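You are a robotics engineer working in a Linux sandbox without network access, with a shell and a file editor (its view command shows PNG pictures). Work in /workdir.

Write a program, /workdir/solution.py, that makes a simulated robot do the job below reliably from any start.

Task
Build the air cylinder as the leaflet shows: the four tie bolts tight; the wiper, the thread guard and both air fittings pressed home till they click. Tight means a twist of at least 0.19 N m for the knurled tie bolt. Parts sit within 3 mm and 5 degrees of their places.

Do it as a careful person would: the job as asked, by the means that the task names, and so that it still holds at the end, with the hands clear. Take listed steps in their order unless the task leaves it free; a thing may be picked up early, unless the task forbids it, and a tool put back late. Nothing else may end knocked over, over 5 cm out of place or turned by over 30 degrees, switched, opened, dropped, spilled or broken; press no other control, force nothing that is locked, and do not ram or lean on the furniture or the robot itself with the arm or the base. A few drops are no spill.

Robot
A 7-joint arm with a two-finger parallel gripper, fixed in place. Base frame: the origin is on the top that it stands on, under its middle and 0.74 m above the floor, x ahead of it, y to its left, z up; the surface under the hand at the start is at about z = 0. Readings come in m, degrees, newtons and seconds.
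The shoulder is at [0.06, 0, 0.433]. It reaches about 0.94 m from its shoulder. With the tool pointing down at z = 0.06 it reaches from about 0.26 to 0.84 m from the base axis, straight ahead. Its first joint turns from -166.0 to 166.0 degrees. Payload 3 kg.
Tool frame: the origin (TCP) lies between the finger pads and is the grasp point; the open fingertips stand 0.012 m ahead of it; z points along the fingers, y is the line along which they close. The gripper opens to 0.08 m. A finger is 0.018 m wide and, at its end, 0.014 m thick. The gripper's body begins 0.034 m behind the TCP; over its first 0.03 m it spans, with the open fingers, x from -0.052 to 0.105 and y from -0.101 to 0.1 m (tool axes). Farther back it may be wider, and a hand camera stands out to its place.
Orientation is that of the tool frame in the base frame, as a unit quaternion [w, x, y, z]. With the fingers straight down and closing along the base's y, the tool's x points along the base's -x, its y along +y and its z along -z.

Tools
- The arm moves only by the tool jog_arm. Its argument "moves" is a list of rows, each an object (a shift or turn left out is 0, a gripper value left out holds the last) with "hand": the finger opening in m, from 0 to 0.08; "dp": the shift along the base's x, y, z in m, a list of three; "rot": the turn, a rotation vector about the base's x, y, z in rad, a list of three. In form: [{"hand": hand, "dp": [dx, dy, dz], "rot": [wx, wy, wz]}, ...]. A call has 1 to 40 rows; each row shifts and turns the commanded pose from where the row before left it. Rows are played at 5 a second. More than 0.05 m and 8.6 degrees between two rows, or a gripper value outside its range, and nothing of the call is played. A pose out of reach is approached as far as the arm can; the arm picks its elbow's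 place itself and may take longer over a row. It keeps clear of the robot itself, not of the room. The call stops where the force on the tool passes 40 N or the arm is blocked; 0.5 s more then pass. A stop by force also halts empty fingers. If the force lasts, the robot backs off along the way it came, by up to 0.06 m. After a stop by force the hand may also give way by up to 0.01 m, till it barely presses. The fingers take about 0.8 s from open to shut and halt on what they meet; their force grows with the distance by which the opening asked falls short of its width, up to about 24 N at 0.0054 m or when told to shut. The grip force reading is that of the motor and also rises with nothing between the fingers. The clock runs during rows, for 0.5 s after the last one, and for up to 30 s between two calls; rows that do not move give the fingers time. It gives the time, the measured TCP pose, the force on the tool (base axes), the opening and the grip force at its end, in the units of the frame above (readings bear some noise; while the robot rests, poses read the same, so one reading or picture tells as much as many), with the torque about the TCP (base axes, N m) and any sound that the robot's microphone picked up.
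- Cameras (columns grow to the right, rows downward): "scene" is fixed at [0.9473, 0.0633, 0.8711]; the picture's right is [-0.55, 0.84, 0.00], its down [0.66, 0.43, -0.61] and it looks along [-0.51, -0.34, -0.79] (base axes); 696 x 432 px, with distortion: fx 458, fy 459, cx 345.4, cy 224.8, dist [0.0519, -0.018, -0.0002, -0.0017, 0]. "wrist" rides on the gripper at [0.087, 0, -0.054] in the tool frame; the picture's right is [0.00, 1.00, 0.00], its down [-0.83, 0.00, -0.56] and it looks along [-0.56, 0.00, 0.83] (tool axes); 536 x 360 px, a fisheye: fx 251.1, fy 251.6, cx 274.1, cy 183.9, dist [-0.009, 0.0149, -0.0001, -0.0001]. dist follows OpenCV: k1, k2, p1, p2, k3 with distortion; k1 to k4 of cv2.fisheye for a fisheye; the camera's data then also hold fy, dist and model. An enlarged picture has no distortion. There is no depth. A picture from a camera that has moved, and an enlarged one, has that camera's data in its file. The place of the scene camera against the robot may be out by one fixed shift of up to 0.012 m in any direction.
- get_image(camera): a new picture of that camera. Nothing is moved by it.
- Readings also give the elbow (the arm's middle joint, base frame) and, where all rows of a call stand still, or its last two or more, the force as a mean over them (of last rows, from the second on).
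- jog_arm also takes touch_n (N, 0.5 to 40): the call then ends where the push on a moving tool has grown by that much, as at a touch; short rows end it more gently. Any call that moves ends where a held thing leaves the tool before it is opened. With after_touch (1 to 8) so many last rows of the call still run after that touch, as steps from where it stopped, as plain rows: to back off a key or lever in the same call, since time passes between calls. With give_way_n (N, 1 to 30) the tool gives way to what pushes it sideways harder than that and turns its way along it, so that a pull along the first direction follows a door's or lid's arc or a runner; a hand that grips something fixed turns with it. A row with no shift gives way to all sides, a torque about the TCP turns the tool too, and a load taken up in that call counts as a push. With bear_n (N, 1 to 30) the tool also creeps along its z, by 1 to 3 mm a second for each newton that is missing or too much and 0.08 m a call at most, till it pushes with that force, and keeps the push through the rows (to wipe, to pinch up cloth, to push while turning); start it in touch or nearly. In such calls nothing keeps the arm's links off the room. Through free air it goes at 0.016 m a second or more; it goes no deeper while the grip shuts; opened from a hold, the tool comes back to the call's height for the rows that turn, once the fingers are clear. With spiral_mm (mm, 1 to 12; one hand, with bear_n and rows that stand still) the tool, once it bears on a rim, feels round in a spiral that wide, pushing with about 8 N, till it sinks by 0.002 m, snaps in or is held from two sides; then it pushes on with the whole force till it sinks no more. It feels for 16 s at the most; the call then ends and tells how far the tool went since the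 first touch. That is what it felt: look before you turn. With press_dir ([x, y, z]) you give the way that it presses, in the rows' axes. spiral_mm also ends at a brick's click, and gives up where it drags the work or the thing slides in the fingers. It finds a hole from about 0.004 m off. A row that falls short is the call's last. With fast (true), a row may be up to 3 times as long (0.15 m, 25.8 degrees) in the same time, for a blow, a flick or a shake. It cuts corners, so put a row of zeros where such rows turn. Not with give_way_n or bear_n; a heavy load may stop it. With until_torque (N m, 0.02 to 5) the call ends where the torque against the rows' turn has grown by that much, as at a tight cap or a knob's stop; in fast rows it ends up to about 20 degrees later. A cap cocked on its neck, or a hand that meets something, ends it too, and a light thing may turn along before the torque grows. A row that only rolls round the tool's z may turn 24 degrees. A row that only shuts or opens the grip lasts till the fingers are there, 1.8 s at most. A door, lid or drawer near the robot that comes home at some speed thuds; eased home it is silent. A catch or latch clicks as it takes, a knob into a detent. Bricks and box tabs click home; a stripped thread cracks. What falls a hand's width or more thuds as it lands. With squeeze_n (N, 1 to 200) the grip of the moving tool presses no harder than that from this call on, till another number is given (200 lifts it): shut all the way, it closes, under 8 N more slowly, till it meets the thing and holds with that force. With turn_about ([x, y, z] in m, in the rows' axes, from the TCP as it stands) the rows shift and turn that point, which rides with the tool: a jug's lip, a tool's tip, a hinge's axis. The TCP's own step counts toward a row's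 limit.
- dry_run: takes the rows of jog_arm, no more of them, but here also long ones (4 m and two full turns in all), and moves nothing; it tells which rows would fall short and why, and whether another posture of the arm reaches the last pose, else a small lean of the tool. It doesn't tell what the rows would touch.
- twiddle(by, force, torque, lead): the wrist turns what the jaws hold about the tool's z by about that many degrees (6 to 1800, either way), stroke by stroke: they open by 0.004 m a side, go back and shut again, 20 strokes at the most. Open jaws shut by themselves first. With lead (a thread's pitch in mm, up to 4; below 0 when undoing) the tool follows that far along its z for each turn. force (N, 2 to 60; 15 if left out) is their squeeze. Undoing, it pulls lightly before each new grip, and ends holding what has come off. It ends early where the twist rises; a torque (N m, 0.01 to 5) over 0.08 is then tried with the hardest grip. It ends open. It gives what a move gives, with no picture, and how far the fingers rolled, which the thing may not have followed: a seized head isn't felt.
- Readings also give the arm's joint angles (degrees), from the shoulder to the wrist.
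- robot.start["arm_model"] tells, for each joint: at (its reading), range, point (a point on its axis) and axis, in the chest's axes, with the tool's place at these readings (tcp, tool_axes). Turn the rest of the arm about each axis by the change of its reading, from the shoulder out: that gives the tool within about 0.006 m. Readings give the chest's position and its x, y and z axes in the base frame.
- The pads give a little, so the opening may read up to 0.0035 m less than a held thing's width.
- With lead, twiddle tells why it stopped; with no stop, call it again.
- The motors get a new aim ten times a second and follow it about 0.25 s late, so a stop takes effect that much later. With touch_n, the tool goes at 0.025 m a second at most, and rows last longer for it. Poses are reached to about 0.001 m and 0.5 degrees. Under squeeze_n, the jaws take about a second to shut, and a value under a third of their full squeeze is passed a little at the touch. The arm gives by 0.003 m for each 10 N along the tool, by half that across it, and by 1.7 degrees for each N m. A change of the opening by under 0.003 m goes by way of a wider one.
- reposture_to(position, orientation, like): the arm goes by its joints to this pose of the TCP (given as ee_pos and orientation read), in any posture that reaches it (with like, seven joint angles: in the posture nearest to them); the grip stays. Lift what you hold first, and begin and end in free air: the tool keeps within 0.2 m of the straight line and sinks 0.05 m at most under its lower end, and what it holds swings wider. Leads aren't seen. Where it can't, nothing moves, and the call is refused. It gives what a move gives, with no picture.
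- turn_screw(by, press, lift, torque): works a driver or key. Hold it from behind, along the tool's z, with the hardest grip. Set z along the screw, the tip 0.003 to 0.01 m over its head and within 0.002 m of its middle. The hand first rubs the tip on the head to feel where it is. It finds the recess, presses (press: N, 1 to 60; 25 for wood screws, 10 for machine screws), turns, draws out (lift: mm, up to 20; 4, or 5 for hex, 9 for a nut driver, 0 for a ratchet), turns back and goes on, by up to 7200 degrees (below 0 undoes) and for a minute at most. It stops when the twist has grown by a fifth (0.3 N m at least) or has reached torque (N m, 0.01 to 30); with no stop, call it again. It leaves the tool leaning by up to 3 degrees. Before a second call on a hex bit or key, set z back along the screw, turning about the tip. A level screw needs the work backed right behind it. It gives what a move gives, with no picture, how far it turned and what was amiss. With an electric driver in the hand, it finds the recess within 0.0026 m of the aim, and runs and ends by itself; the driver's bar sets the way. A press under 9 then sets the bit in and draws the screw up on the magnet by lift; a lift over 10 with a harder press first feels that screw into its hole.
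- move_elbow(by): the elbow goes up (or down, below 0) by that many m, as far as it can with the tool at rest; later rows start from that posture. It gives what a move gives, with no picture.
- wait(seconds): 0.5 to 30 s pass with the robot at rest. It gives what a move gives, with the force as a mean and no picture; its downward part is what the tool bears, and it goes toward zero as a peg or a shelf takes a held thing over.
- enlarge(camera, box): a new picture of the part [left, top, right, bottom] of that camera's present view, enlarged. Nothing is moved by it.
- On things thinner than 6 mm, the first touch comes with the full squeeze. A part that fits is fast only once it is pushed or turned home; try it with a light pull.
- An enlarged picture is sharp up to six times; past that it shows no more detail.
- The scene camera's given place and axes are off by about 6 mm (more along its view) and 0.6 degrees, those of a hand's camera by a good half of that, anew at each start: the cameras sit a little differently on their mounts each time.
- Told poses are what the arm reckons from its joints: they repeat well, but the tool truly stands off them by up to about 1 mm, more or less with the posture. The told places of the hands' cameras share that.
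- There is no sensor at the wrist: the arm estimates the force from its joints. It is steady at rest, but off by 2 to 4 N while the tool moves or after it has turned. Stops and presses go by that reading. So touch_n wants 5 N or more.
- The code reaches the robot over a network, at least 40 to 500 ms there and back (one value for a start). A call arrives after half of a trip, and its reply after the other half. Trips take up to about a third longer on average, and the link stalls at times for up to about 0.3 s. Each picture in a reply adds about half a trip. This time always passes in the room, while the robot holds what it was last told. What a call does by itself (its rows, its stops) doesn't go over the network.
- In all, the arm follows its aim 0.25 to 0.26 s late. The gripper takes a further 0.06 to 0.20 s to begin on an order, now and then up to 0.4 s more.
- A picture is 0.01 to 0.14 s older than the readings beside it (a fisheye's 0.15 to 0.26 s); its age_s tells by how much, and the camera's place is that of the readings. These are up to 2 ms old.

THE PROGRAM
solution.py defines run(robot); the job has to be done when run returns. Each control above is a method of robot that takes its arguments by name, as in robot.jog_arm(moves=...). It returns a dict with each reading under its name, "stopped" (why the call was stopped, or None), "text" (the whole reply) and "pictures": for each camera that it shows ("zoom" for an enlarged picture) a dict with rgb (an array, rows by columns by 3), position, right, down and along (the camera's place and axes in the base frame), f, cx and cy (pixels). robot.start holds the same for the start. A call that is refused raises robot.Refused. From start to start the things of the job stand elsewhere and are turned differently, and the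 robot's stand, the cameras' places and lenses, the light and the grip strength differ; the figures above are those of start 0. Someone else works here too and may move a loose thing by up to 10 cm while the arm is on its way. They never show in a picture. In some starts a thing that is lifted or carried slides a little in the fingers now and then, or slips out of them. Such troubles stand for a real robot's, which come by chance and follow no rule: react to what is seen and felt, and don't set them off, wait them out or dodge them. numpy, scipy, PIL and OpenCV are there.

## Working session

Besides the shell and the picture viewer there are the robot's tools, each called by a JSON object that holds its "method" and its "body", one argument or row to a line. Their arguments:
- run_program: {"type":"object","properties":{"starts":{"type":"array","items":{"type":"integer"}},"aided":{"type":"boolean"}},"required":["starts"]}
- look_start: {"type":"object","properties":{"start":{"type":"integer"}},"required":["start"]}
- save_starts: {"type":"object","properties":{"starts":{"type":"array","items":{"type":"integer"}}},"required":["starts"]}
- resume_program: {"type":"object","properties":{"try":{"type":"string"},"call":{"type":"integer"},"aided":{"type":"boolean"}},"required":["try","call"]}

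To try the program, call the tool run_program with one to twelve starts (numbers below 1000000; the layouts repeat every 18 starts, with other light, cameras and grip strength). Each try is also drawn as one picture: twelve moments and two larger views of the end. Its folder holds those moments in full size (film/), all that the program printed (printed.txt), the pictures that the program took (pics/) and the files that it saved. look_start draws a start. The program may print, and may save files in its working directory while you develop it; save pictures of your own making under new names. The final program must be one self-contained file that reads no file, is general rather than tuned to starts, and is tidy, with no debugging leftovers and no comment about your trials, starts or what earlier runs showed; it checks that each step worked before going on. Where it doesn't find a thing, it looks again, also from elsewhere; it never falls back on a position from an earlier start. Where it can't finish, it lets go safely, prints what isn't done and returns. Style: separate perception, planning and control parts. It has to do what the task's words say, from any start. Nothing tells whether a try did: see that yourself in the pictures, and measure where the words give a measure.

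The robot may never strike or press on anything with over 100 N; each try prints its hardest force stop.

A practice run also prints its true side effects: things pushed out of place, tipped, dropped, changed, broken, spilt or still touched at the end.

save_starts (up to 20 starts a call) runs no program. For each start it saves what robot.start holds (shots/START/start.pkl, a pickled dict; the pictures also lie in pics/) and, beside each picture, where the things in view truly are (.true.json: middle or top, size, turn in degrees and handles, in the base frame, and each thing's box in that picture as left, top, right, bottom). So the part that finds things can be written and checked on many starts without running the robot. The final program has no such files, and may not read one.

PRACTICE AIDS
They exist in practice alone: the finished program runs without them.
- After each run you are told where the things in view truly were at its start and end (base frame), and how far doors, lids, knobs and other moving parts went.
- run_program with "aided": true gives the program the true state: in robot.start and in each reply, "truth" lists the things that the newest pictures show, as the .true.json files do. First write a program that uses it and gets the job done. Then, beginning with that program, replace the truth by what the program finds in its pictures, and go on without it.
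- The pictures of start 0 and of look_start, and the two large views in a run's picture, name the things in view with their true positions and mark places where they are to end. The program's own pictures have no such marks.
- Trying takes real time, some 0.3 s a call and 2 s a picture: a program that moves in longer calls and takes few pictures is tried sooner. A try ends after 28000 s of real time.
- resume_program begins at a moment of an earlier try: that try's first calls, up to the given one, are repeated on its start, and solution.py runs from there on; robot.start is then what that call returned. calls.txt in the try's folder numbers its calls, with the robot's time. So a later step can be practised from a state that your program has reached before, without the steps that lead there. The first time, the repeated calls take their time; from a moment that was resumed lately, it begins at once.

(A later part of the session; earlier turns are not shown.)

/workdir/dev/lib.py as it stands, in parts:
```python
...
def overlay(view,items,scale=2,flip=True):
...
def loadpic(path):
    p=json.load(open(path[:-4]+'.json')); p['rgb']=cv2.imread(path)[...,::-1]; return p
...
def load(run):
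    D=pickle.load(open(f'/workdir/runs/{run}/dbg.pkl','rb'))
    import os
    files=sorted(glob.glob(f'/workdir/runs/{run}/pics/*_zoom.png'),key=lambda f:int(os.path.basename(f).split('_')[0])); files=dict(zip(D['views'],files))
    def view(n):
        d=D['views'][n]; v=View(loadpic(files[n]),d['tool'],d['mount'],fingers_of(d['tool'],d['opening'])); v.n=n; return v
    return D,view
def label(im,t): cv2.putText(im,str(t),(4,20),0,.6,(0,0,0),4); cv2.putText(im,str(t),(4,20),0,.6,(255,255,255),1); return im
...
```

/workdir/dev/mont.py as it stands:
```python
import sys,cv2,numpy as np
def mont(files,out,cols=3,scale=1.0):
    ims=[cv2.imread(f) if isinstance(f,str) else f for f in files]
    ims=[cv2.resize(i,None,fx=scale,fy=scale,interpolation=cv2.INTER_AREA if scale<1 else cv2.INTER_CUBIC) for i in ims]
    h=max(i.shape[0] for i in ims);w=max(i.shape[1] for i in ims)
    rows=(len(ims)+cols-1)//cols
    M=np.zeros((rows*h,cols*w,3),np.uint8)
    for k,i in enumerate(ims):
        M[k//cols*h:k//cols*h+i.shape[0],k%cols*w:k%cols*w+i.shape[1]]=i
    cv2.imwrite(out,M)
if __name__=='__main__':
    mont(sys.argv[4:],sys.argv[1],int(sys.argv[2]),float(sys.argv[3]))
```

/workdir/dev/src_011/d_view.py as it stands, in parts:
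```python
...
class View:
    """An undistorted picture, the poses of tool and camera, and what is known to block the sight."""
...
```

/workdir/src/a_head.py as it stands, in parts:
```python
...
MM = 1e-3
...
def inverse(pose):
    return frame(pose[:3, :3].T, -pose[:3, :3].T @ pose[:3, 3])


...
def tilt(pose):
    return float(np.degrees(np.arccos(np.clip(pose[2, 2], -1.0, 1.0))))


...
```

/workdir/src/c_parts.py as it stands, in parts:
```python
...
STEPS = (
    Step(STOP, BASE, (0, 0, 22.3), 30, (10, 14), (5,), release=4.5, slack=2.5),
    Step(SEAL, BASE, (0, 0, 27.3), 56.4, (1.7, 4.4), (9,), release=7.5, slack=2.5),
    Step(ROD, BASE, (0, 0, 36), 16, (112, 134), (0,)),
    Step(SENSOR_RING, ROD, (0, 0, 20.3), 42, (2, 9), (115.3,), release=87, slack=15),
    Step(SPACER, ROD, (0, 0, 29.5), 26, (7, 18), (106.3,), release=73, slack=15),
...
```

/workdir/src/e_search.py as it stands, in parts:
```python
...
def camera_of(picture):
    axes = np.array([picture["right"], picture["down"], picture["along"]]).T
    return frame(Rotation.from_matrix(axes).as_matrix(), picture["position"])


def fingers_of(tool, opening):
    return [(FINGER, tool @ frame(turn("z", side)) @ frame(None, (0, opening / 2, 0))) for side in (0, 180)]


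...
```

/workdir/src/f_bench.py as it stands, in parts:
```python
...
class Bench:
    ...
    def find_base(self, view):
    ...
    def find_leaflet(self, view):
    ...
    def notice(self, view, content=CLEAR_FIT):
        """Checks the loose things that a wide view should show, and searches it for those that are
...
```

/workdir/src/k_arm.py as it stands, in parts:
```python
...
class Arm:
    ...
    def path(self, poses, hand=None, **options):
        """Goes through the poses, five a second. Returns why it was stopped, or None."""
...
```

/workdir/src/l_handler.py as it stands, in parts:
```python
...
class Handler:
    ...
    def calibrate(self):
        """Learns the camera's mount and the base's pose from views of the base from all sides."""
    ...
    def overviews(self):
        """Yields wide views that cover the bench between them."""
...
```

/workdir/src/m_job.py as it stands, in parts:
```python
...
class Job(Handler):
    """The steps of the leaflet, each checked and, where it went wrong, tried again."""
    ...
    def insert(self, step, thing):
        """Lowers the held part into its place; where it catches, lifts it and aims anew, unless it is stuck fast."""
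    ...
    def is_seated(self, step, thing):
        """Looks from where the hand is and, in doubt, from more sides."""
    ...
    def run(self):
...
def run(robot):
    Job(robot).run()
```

View /workdir/runs/028_start213/film.png

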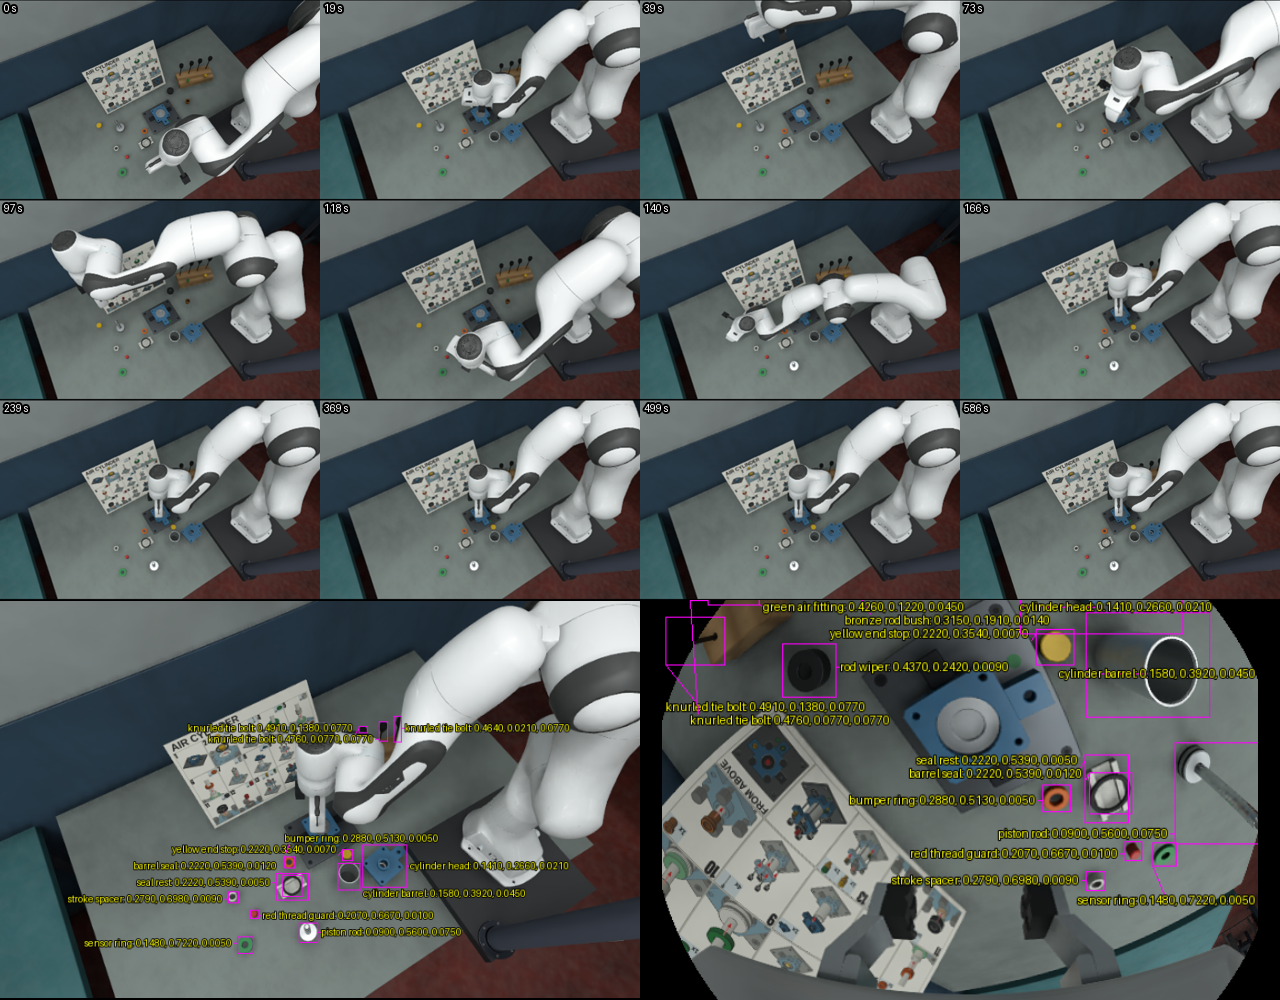

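View /workdir/runs/028_start214/film.png

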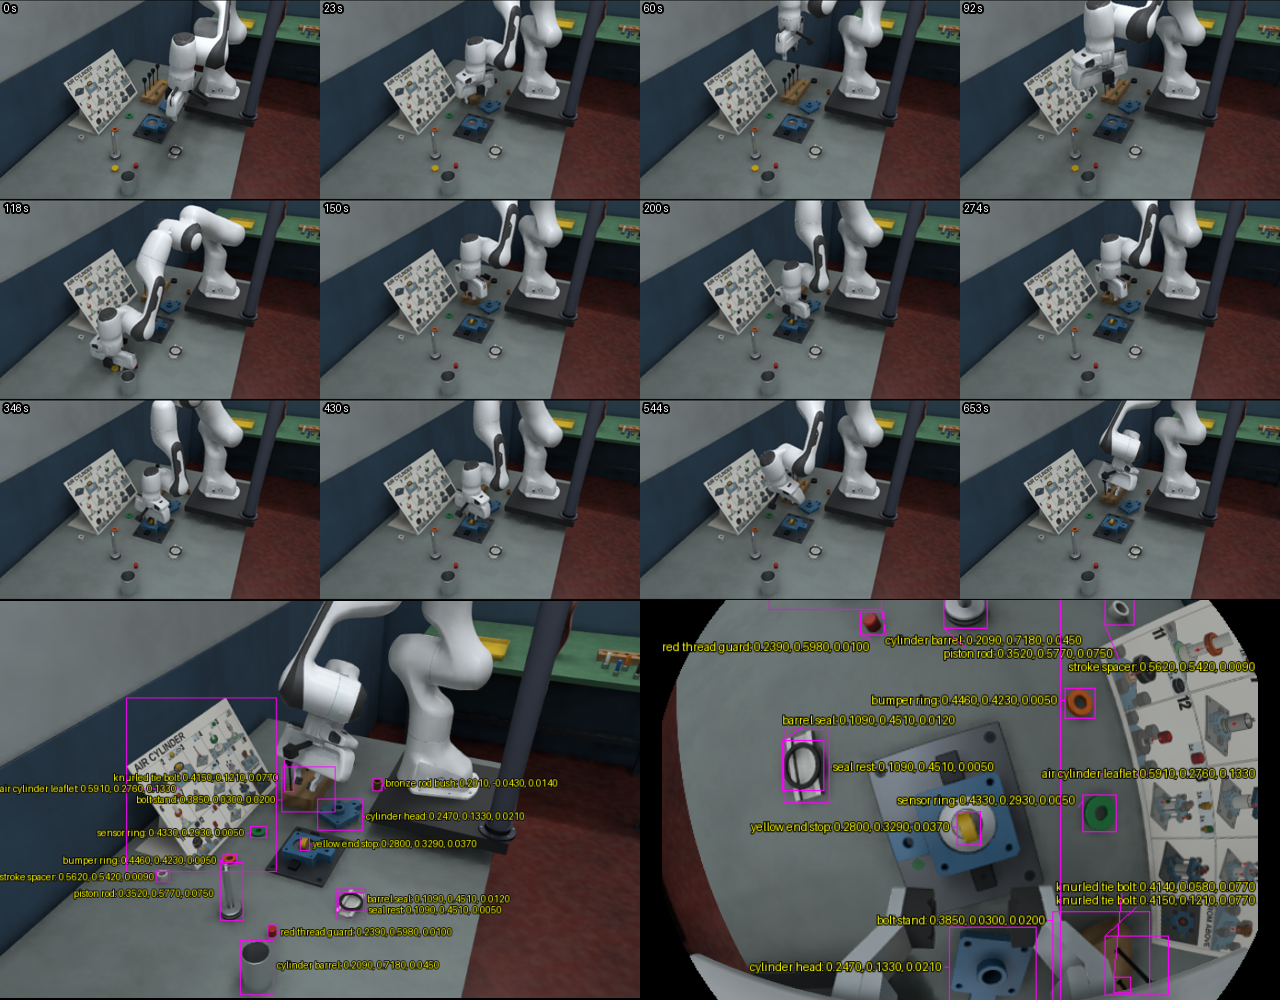

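```bash
cd /workdir && cp solution.py dev/final_028.py && ls runs/028_start213 runs/028_start213/pics | head -150 | tr '\n' ' '; echo; cat dev/show.py; cat dev/q7.py; cat dev/res.py
```

```text
runs/028_start213: calls.txt film film.png pics printed.txt solution.py  runs/028_start213/pics: 000_scene.json 000_scene.png 000_wrist.json 000_wrist.png 005_zoom.json 005_zoom.png 008_zoom.json 008_zoom.png 012_zoom.json 012_zoom.png 016_zoom.json 016_zoom.png 020_zoom.json 020_zoom.png 023_zoom.json 023_zoom.png 027_zoom.json 027_zoom.png 032_zoom.json 032_zoom.png 036_zoom.json 036_zoom.png 040_zoom.json 040_zoom.png 044_zoom.json 044_zoom.png 048_zoom.json 048_zoom.png 052_zoom.json 052_zoom.png 056_zoom.json 056_zoom.png 063_zoom.json 063_zoom.png 065_zoom.json 065_zoom.png 083_zoom.json 083_zoom.png 085_zoom.json 085_zoom.png 095_zoom.json 095_zoom.png 098_zoom.json 098_zoom.png 101_zoom.json 101_zoom.png 105_zoom.json 105_zoom.png 108_zoom.json 108_zoom.png 112_zoom.json 112_zoom.png 116_zoom.json 116_zoom.png 119_zoom.json 119_zoom.png 122_zoom.json 122_zoom.png 126_zoom.json 126_zoom.png 127_zoom.json 127_zoom.png 131_zoom.json 131_zoom.png 134_zoom.json 134_zoom.png 137_zoom.json 137_zoom.png 141_zoom.json 141_zoom.png 142_zoom.json 142_zoom.png 146_zoom.json 146_zoom.png 149_zoom.json 149_zoom.png 152_zoom.json 152_zoom.png 155_zoom.json 155_zoom.png 156_zoom.json 156_zoom.png 160_zoom.json 160_zoom.png 163_zoom.json 163_zoom.png 166_zoom.json 166_zoom.png 169_zoom.json 169_zoom.png 170_zoom.json 170_zoom.png 174_zoom.json 174_zoom.png 177_zoom.json 177_zoom.png 180_zoom.json 180_zoom.png 183_zoom.json 183_zoom.png 184_zoom.json 184_zoom.png 188_zoom.json 188_zoom.png 191_zoom.json 191_zoom.png 194_zoom.json 194_zoom.png 197_zoom.json 197_zoom.png 198_zoom.json 198_zoom.png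 202_zoom.json 202_zoom.png 205_zoom.json 205_zoom.png 208_zoom.json 208_zoom.png 211_zoom.json 211_zoom.png 212_zoom.json 212_zoom.png 216_zoom.json 216_zoom.png 219_zoom.json 219_zoom.png 222_zoom.json 222_zoom.png 225_zoom.json 225_zoom.png 226_zoom.json 226_zoom.png 230_zoom.json 230_zoom.png 233_zoom.json 233_zoom.png 236_zoom.json 236_zoom.png 239_zoom.json 239_zoom.png 
import sys; sys.path.insert(0,'/workdir/dev')
from lib import *
# show.py cols scale run:n,n,n run:n ...   (n- = no overlay)
ims=[]
for a in sys.argv[3:]:
    run,ns=a.split(':'); D,view=load(run)
    for t in ns.split(','):
        n=min(k for k in D['views'] if k>=int(t.rstrip('-'))); best={}
        for m,name,pose,sup,sh in D['fits']:
            if m==n and name and sup>=best.get(name,(0,))[0]: best[name]=(sup,pose)
        items=[] if t.endswith('-') else [(globals()[k].shape,p) for k,(s,p) in best.items()]
        ims.append(label(overlay(view(n),items,float(sys.argv[2])),f"{n} "+' '.join(f'{k[:5]}{s:.2f}' for k,(s,p) in best.items())))
mont(ims,'/workdir/pics/a.png',int(sys.argv[1]),1)
import sys; sys.path.insert(0,'/workdir/dev')
from lib import *
exec(open('/workdir/dev/dbg.py').read())
import lib; lib.dbg=dbg
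def job(run,i):
    S=pickle.loads(pickle.load(open(f'/workdir/runs/{run}/dbg.pkl','rb'))['snap'][i]); return _restore(None,S)
def sv(K,q):
    tool,points,axes=K.forward(np.array(q,float)); J=np.c_[np.cross(axes,tool[:3,3]-points),0.3*axes]; return np.linalg.svd(J)[1][-1]
if __name__=='__main__':
    j=job('019_start114',12); K=j.arm.kinematics; sp=j.space()
    for q in ([33,0,20,172,0,8,93],[4,1,47,171,-6,8,-87],[109,5,-59,169,28,10,119],[61,7,-2,162,1,11,-34],[23,4,3,166,-1,9,54],[-24,31,69,155,112,-31,-48],[80,29,-13,123,13,30,84]): print(q,round(sv(K,q),3))
    for p in ((246,246),(296,214),(296,146),(364,146)):
        print(p); P=np.vstack([K.postures(tool_pose((p[0]*MM,p[1]*MM,.17),y)) for y in (0,180)]); shown=[]
        for q in P[np.argsort(np.abs(P[:,2]))]:
            if all(np.abs(q-s)[:6].max()>22 for s in shown):
                shown.append(q); g=sp.arm_gap(q)/MM
                if abs(q[2])<100 and g>0 and q[4]>=-3: print('  ',q[:6].round().astype(int),round(sv(K,q),3),round(g))
# res.py RUN index [last] [extra.py]: builds a solution.py that resumes at that step; prints the call number
import sys,pickle,subprocess,base64
run,i=sys.argv[1],int(sys.argv[2]); last=int(sys.argv[3]) if len(sys.argv)>3 else 16
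S=pickle.load(open(f'/workdir/runs/{run}/dbg.pkl','rb'))['snap'][i]
subprocess.run(['/workdir/dev/mk.sh'])
open('/workdir/solution.py','a').write(f'''
import base64 as _b64
_S=_pickle.loads(_b64.b64decode({base64.b64encode(S)!r}))
def _run(robot):
    j=_restore(robot,_S)
    for i in range({i},{last}+1): j.do(i)
'''+''.join(open(f).read() for f in sys.argv[4:]))
print('call',pickle.loads(S)['n'])
```

```bash
cd /workdir && sed -n '60,100p' runs/028_start214/calls.txt | cut -c1-260; cat runs/028_start214/pics/063_zoom.json 2>/dev/null | head -c 900; ls runs/028_start214/pics | grep png | tr '\n' ' '; cat dev/lib.py; ls dev
```

```text
60 134.3 s jog_arm
61 135.8 s reposture_to
62 137.1 s wait
63 137.4 s enlarge
64 140.9 s reposture_to
65 142.2 s wait
66 142.7 s enlarge
67 144.3 s reposture_to
68 145.7 s wait
69 146.1 s enlarge
70 149.6 s reposture_to
71 150.9 s wait
72 151.4 s enlarge
73 155.7 s reposture_to
74 157.2 s wait
75 157.6 s enlarge
76 161.8 s reposture_to
77 163.2 s wait
78 163.5 s enlarge
79 167.0 s reposture_to
80 168.3 s wait
81 168.7 s enlarge
82 172.7 s reposture_to
83 174.1 s wait
84 174.5 s enlarge
85 178.3 s reposture_to
86 179.7 s wait
87 180.1 s enlarge
88 183.5 s reposture_to
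89 185.0 s wait
90 185.3 s enlarge
91 189.4 s jog_arm
92 190.9 s jog_arm
93 194.4 s reposture_to
94 195.8 s wait
95 196.1 s enlarge
96 198.5 s jog_arm
97 198.9 s enlarge
98 200.4 s jog_arm
99 202.9 s jog_arm
100 203.2 s enlarge
{"position": [0.3148, 0.5596, 0.2404], "right": [-1.0, 0.0023, 0.0007], "down": [0.0024, 0.8274, 0.5616], "along": [0.0007, 0.5616, -0.8274], "f": 258.3, "cx": 265.7, "cy": 299.1, "age_s": 0.255}000_scene.png 000_wrist.png 005_zoom.png 009_zoom.png 013_zoom.png 017_zoom.png 021_zoom.png 024_zoom.png 028_zoom.png 033_zoom.png 037_zoom.png 041_zoom.png 045_zoom.png 049_zoom.png 053_zoom.png 057_zoom.png 063_zoom.png 065_zoom.png 077_zoom.png 081_zoom.png 085_zoom.png 088_zoom.png 092_zoom.png 095_zoom.png 099_zoom.png 103_zoom.png 106_zoom.png 110_zoom.png 113_zoom.png 119_zoom.png 121_zoom.png 125_zoom.png 129_zoom.png 133_zoom.png 136_zoom.png 139_zoom.png 143_zoom.png 147_zoom.png 150_zoom.png 153_zoom.png 157_zoom.png 163_zoom.png 165_zoom.png 168_zoom.png 173_zoom.png 176_zoom.png 179_zoom.png 182_zoom.png 189_zoom.png 191_zoom.png 195_zoom.png 199_zoom.png 202_zoom.png 205_zoom.png 209_zoom.png 215_zoom.png 218_zoom.png 221_zoom.png 225_zoom.png 228_zoom.png 231_zoom.png 235_zoom.png 241_zoom.png 243_zoom.png 247_zoom.png 251_zoom.png 254_zoom.png 257_zoom.png 260_zoom.png 266_zoom.png 269_zoom.png 272_zoom.png 275_zoom.png 279_zoom.png 284_zoom.png 286_zoom.png 289_zoom.png 294_zoom.png 297_zoom.png 300_zoom.png 303_zoom.png 310_zoom.png 312_zoom.png 315_zoom.png 319_zoom.png 322_zoom.png 325_zoom.png 328_zoom.png 335_zoom.png 337_zoom.png 340_zoom.png 345_zoom.png 348_zoom.png 351_zoom.png 354_zoom.png 361_zoom.png 363_zoom.png import sys,glob,pickle,json,time
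sys.path.insert(0,'/workdir/dev')
from mont import mont
import base as B
for f in sorted(glob.glob('/workdir/src/*.py')): exec(compile(open(f).read(),f,'exec'))
np.set_printoptions(suppress=True,linewidth=200,precision=4)
def told(p):
    U,_,V=np.linalg.svd(np.array([p['right'],p['down'],p['along']],float).T)
    return frame(U@V,p['position'])
def overlay(view,items,scale=2,flip=True):
    im=(255*(np.clip(view.rgb[...,::-1],0,255)/255.)**.75).astype(np.uint8)
    im=cv2.resize(im,None,fx=scale,fy=scale,interpolation=cv2.INTER_CUBIC)
    for it in items:
        shape,pose=it[:2]
        t=Trace(view,shape,pose,it[2] if len(it)>2 else (),100)
        if not len(t.points): continue
        _,px,_=t.lay_out(pose)
        for (u,v),w in zip((px+.5)*scale-.5,t.weights):
            cv2.circle(im,(int(round(u)),int(round(v))),1,(0,0,255) if w>.5 else (0,255,255),-1)
    return np.ascontiguousarray(im[::-1,::-1]) if flip else im
def loadpic(path):
    p=json.load(open(path[:-4]+'.json')); p['rgb']=cv2.imread(path)[...,::-1]; return p
def tune(mk,P,obs,freedom,steps=(.4,.2,.1),keys=None,rounds=1,pivot=(0,0,0)):
    """obs: list of [view,pose]; coordinate scan of the dims"""
    def score(S):
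        tot=w=0
        for v,p in obs:
            t=Trace(v,S,p,(),150)
            if len(t.points)<5: continue
            tot+=t.match(p,1.0)[3]@t.weights; w+=t.weights.sum()
        return tot/w
    P=dict(P)
    for st in steps:
        for k in (keys or P):
            c=[P[k]+st*i for i in range(-3,4)]; sc=[]
            for x in c:
                try: sc.append(score(mk({**P,k:x})))
                except Exception as e: sc.append(0)
            P[k]=round(c[int(np.argmax(sc))],2)
        S=mk(P)
        for o in obs: o[1]=refine([o[0]],S,o[1],freedom,pivot=pivot).pose
        print(st,round(score(S),3),P,flush=True)
    return P
def load(run):
    D=pickle.load(open(f'/workdir/runs/{run}/dbg.pkl','rb'))
    import os
    files=sorted(glob.glob(f'/workdir/runs/{run}/pics/*_zoom.png'),key=lambda f:int(os.path.basename(f).split('_')[0])); files=dict(zip(D['views'],files))
    def view(n):
        d=D['views'][n]; v=View(loadpic(files[n]),d['tool'],d['mount'],fingers_of(d['tool'],d['opening'])); v.n=n; return v
    return D,view
def label(im,t): cv2.putText(im,str(t),(4,20),0,.6,(0,0,0),4); cv2.putText(im,str(t),(4,20),0,.6,(255,255,255),1); return im
KINDS={'barrel seal':SEAL,'yellow end stop':STOP,'cylinder barrel':BARREL,'piston rod':ROD,'sensor ring':SENSOR_RING,'stroke spacer':SPACER,'bumper ring':BUMPER,'cylinder head':HEAD,'bronze rod bush':BUSH,'knurled tie bolt':BOLT,'rod wiper':WIPER,'red thread guard':GUARD,'green air fitting':GREEN_FITTING,'yellow air fitting':YELLOW_FITTING}
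def truth_of(D):
    T={}
    for n,l in D['truth'].items():
        for t in (l['things'] if isinstance(l,dict) else l): T[(t['name'],tuple(t['centre']))]=t
    return list(T.values())
def tpose(t):
    p=frame(turn('z',t['yaw']),(*t['centre'][:2],t['foot_top_z'][0]))
    return p@frame(None,(-.018,0,0)) if 'head' in t['name'] else p
aik.py
base.py
bs.py
by.py
by2.py
c1.py
c2.py
c3.py
c4.py
c5.py
c6.py
c7.py
c8.py
cal.pkl
dbg.py
e1.py
ed.py
final.sh
final_028.py
g1.py
g2.py
g3.py
g4.py
h1.py
h10.py
h11.py
h12.py
h2.py
h3.py
h4.py
h5.py
h6.py
h7.py
h8.py
h9.py
holds.pkl
k1.py
lay.py
lay2.py
layouts.pkl
lg.sh
lib.py
mk.sh
mkplan.py
mock.py
mock2.py
mock3.py
mock4.py
mockall.sh
mont.py
orth.py
p1.py
p2.py
p3.py
p4.py
pole.py
pr.py
q1.py
q2.py
q3.py
q4.py
q5.py
q6.py
q7.py
q8.py
res.py
s1.py
show.py
slips.py
smoke.py
snaps.pkl
src_011
sum.sh
sum2.py
t1.py
t2.py
t3.py
t4.py
t5.py
t6.py
t7.py
t8.py
tr.py
util.py
x_bolt.py
x_drop.py
x_null.py
x_one.py
x_plan.py
x_probe.py
```

```bash
cd /workdir && ls shots | head -30 | tr '\n' ' '; cat > dev/rp.py <<'EOF'
# replay of an undebugged run from its pictures
import sys,os; sys.path.insert(0,'/workdir/dev')
exec(open('/workdir/dev/lib.py').read())
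np.set_printoptions(suppress=True,linewidth=200,precision=2)
def dbg(*a): print('   ',*a)
class R: pass
def replay(run):
    start=int(run.split('start')[1]); r=R()
    r.start=pickle.load(open(f'/workdir/shots/{start%18}/start.pkl','rb'))
    j=Job(r); files={int(os.path.basename(f).split('_')[0]):f for f in glob.glob(f'/workdir/runs/{run}/pics/*_zoom.png')}
    ns=sorted(files)
    def view(n,opening=.044):
        p=loadpic(files[n]); tool=camera_of(p)@inverse(j.camera.told_mount)
        v=View(p,tool,j.camera.mount,fingers_of(tool,opening)); v.n=n; return v
    c=f'/workdir/runs/{run}/rp.pkl'
    if os.path.exists(c):
        j.camera.mount,st,j.bench.table_colour,k=pickle.load(open(c,'rb'))
        for t,(p,s) in zip(j.bench.things,st): t.pose,t.support=p,s
    else:
        it=iter(ns); used=[]
        def look(*a): used.append(next(it)); return view(used[-1],.08)
        j.look=look; j.visit=lambda *a,**k: True
        assert j.bench.find_base(look()); j.calibrate(); j.find_leaflet()
        for v in j.overviews(): j.bench.notice(v,.8)
        k=len(used); pickle.dump((j.camera.mount,[(t.pose,t.support) for t in j.bench.things],j.bench.table_colour,k),open(c,'wb'))
    return j,view,ns[k:]
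EOF
cat > dev/r1.py <<'EOF'
exec(open('/workdir/dev/rp.py').read())
j,view,ns=replay('028_start213'); print(ns)
for t in j.bench.parts: print(t.kind.name,t.pose[:3,3]/MM,round(t.support,2))
mont([label(overlay(view(n),[],.6),n) for n in ns[4:20]],'/workdir/pics/a.png',4,1)
EOF
python3 dev/r1.py
```

```text
0 1 10 108 109 11 110 111 112 114 115 117 118 12 120 121 122 13 14 144 145 146 147 148 149 15 150 151 153 154     calibrated 6 0.22666825303170257 [330.36 379.89   0.  ] -179.93099537582216
[63, 65, 83, 85, 95, 98, 101, 105, 108, 112, 116, 119, 122, 126, 127, 131, 134, 137, 141, 142, 146, 149, 152, 155, 156, 160, 163, 166, 169, 170, 174, 177, 180, 183, 184, 188, 191, 194, 197, 198, 202, 205, 208, 211, 212, 216, 219, 222, 225, 226, 230, 233, 236, 239]
yellow end stop [453.95 729.35   0.  ] 0.82
barrel seal [222.19 538.67  10.  ] 0.83
piston rod [377.77 626.76   0.  ] 0.8
sensor ring [148.25 721.67   0.  ] 0.84
stroke spacer [278.97 697.72   0.  ] 0.79
bumper ring [287.45 513.28   0.  ] 0.82
cylinder barrel [157.79 392.68   0.  ] 0.77
cylinder head [139.22 283.51   0.  ] 0.78
tie bolt [493.84 138.72   5.  ] 0.85
tie bolt [477.24  76.55   5.  ] 0.79
tie bolt [449.18 -40.73   5.  ] 0.84
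tie bolt [464.78  21.2    5.  ] 0.73
bronze rod bush [315.45 190.88   0.  ] 0.86
rod wiper [437.37 242.59   0.  ] 0.8
red thread guard [207.34 666.28   0.  ] 0.92
yellow air fitting [398.32   5.3   29.  ] 0.81
green air fitting [426.06 122.13  29.  ] 0.85
```

View /workdir/pics/a.png

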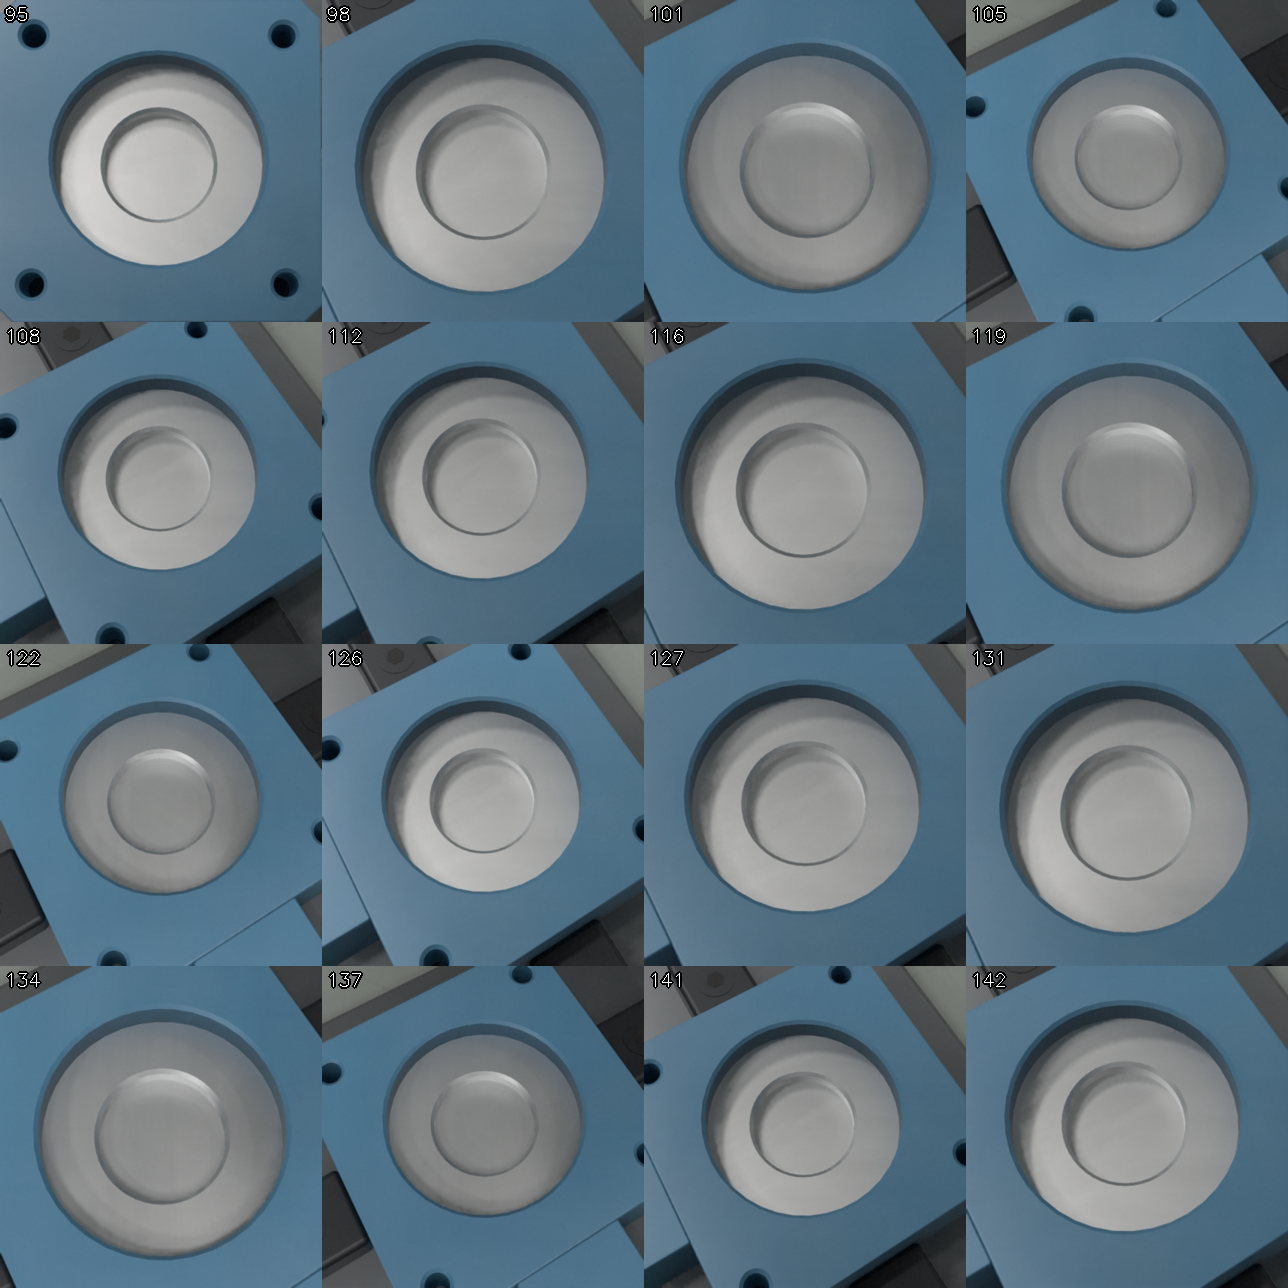

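```bash
cd /workdir && cat > dev/r1.py <<'EOF'
exec(open('/workdir/dev/rp.py').read())
j,view,ns=replay('028_start213'); t=j.bench.parts[0]; t.support,t.astray=0,True
it=iter((95,98,101,105,108)); j.look=lambda *a: view(next(it)); j.visit=lambda *a,**k: True
print(j.is_seated(STEPS[0],t),t.support,t.middle/MM,tilt(t.pose))
j,view,ns=replay('028_start214'); print(ns)
mont([label(overlay(view(n),[],.45),n) for n in ns[0:30]],'/workdir/pics/a.png',6,1)
EOF
python3 dev/r1.py; cat dev/slips.py; python3 dev/slips.py | tail -70
```

```text
    seated 0.4743750811837548 0.8024691358024691 [ 0.05  0.08 -1.64] 20.66175170641037 0.0
    seated 0.33743042844728693 0.7714285714285715 [ 0.04 -0.36 -4.41] 17.888614807045162 0.0
    seated 0.3313948597144197 0.7673469387755102 [-0.27 -0.16 -3.99] 18.310297872175624 0.0
    pinpoint [330.36 379.89  24.3 ] [(165, 0.48, 32), (25, 0.49, 42)]
False 0.485898534146561 [329.63 379.93  27.76] 25.23706095156951
    calibrated 6 0.1940261914011038 [279.71 329.75   0.  ] -179.74243279471472
[63, 65, 77, 81, 85, 88, 92, 95, 99, 103, 106, 110, 113, 119, 121, 125, 129, 133, 136, 139, 143, 147, 150, 153, 157, 163, 165, 168, 173, 176, 179, 182, 189, 191, 195, 199, 202, 205, 209, 215, 218, 221, 225, 228, 231, 235, 241, 243, 247, 251, 254, 257, 260, 266, 269, 272, 275, 279, 284, 286, 289, 294, 297, 300, 303, 310, 312, 315, 319, 322, 325, 328, 335, 337, 340, 345, 348, 351, 354, 361, 363]
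import sys,re,pickle,glob,os,numpy as np
KEY={0:'end stop',1:'barrel seal',2:'piston',3:'sensor',4:'spacer',5:'bumper',6:'cylinder barrel',7:'head',12:'bush',13:'wiper',14:'guard',15:'yellow air',16:'green air'}
nr=0
for d in sorted(glob.glob('/workdir/runs/0*')):
    r=os.path.basename(d)
    if not any(r.startswith(a) for a in sys.argv[1:]) or not os.path.exists(d+'/log.txt'): continue
    D=pickle.load(open(d+'/dbg.pkl','rb')); T=D.get('truth',{}); nr+=1
    built='is built' in open(d+'/printed.txt').read()
    step=-1;n=0;last=None;prev=None
    for l in open(d+'/log.txt'):
        if '=====' in l and l.split()[-1].isdigit(): step=int(l.split()[-1])
        elif l[:1].isdigit():
            n=int(l.split()[0])
            if 'p=[' in l: prev,last=last,l
        elif 'SETBACK' in l and ('slipped' in l or 'left the' in l):
            z=lambda s:float(re.search(r' p=\[(.*?)\]',s)[1].split(',')[2])
            k=KEY.get(step,'bolt'); pos=None
            p=[float(x) for x in re.search(r' p=\[(.*?)\]',last)[1].split(',')]
            for m in range(n,n+8):
                for t in T.get(m,[]):
                    if k in t['name'] and 'rest' not in t['name'] and k!='bolt': pos=t
            print(r[:3],r[9:],k[:10],'swing' if 'repost' in last else 'jog',f'{z(prev):.0f}->{z(last):.0f}', '' if pos is None else f"d={np.hypot(pos['centre'][0]*1000-p[0],pos['centre'][1]*1000-p[1]):.0f} z={pos['centre'][2]*1000:.0f} t{pos['tilt']}",'' if built else 'FAIL')
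print(nr)
0
```

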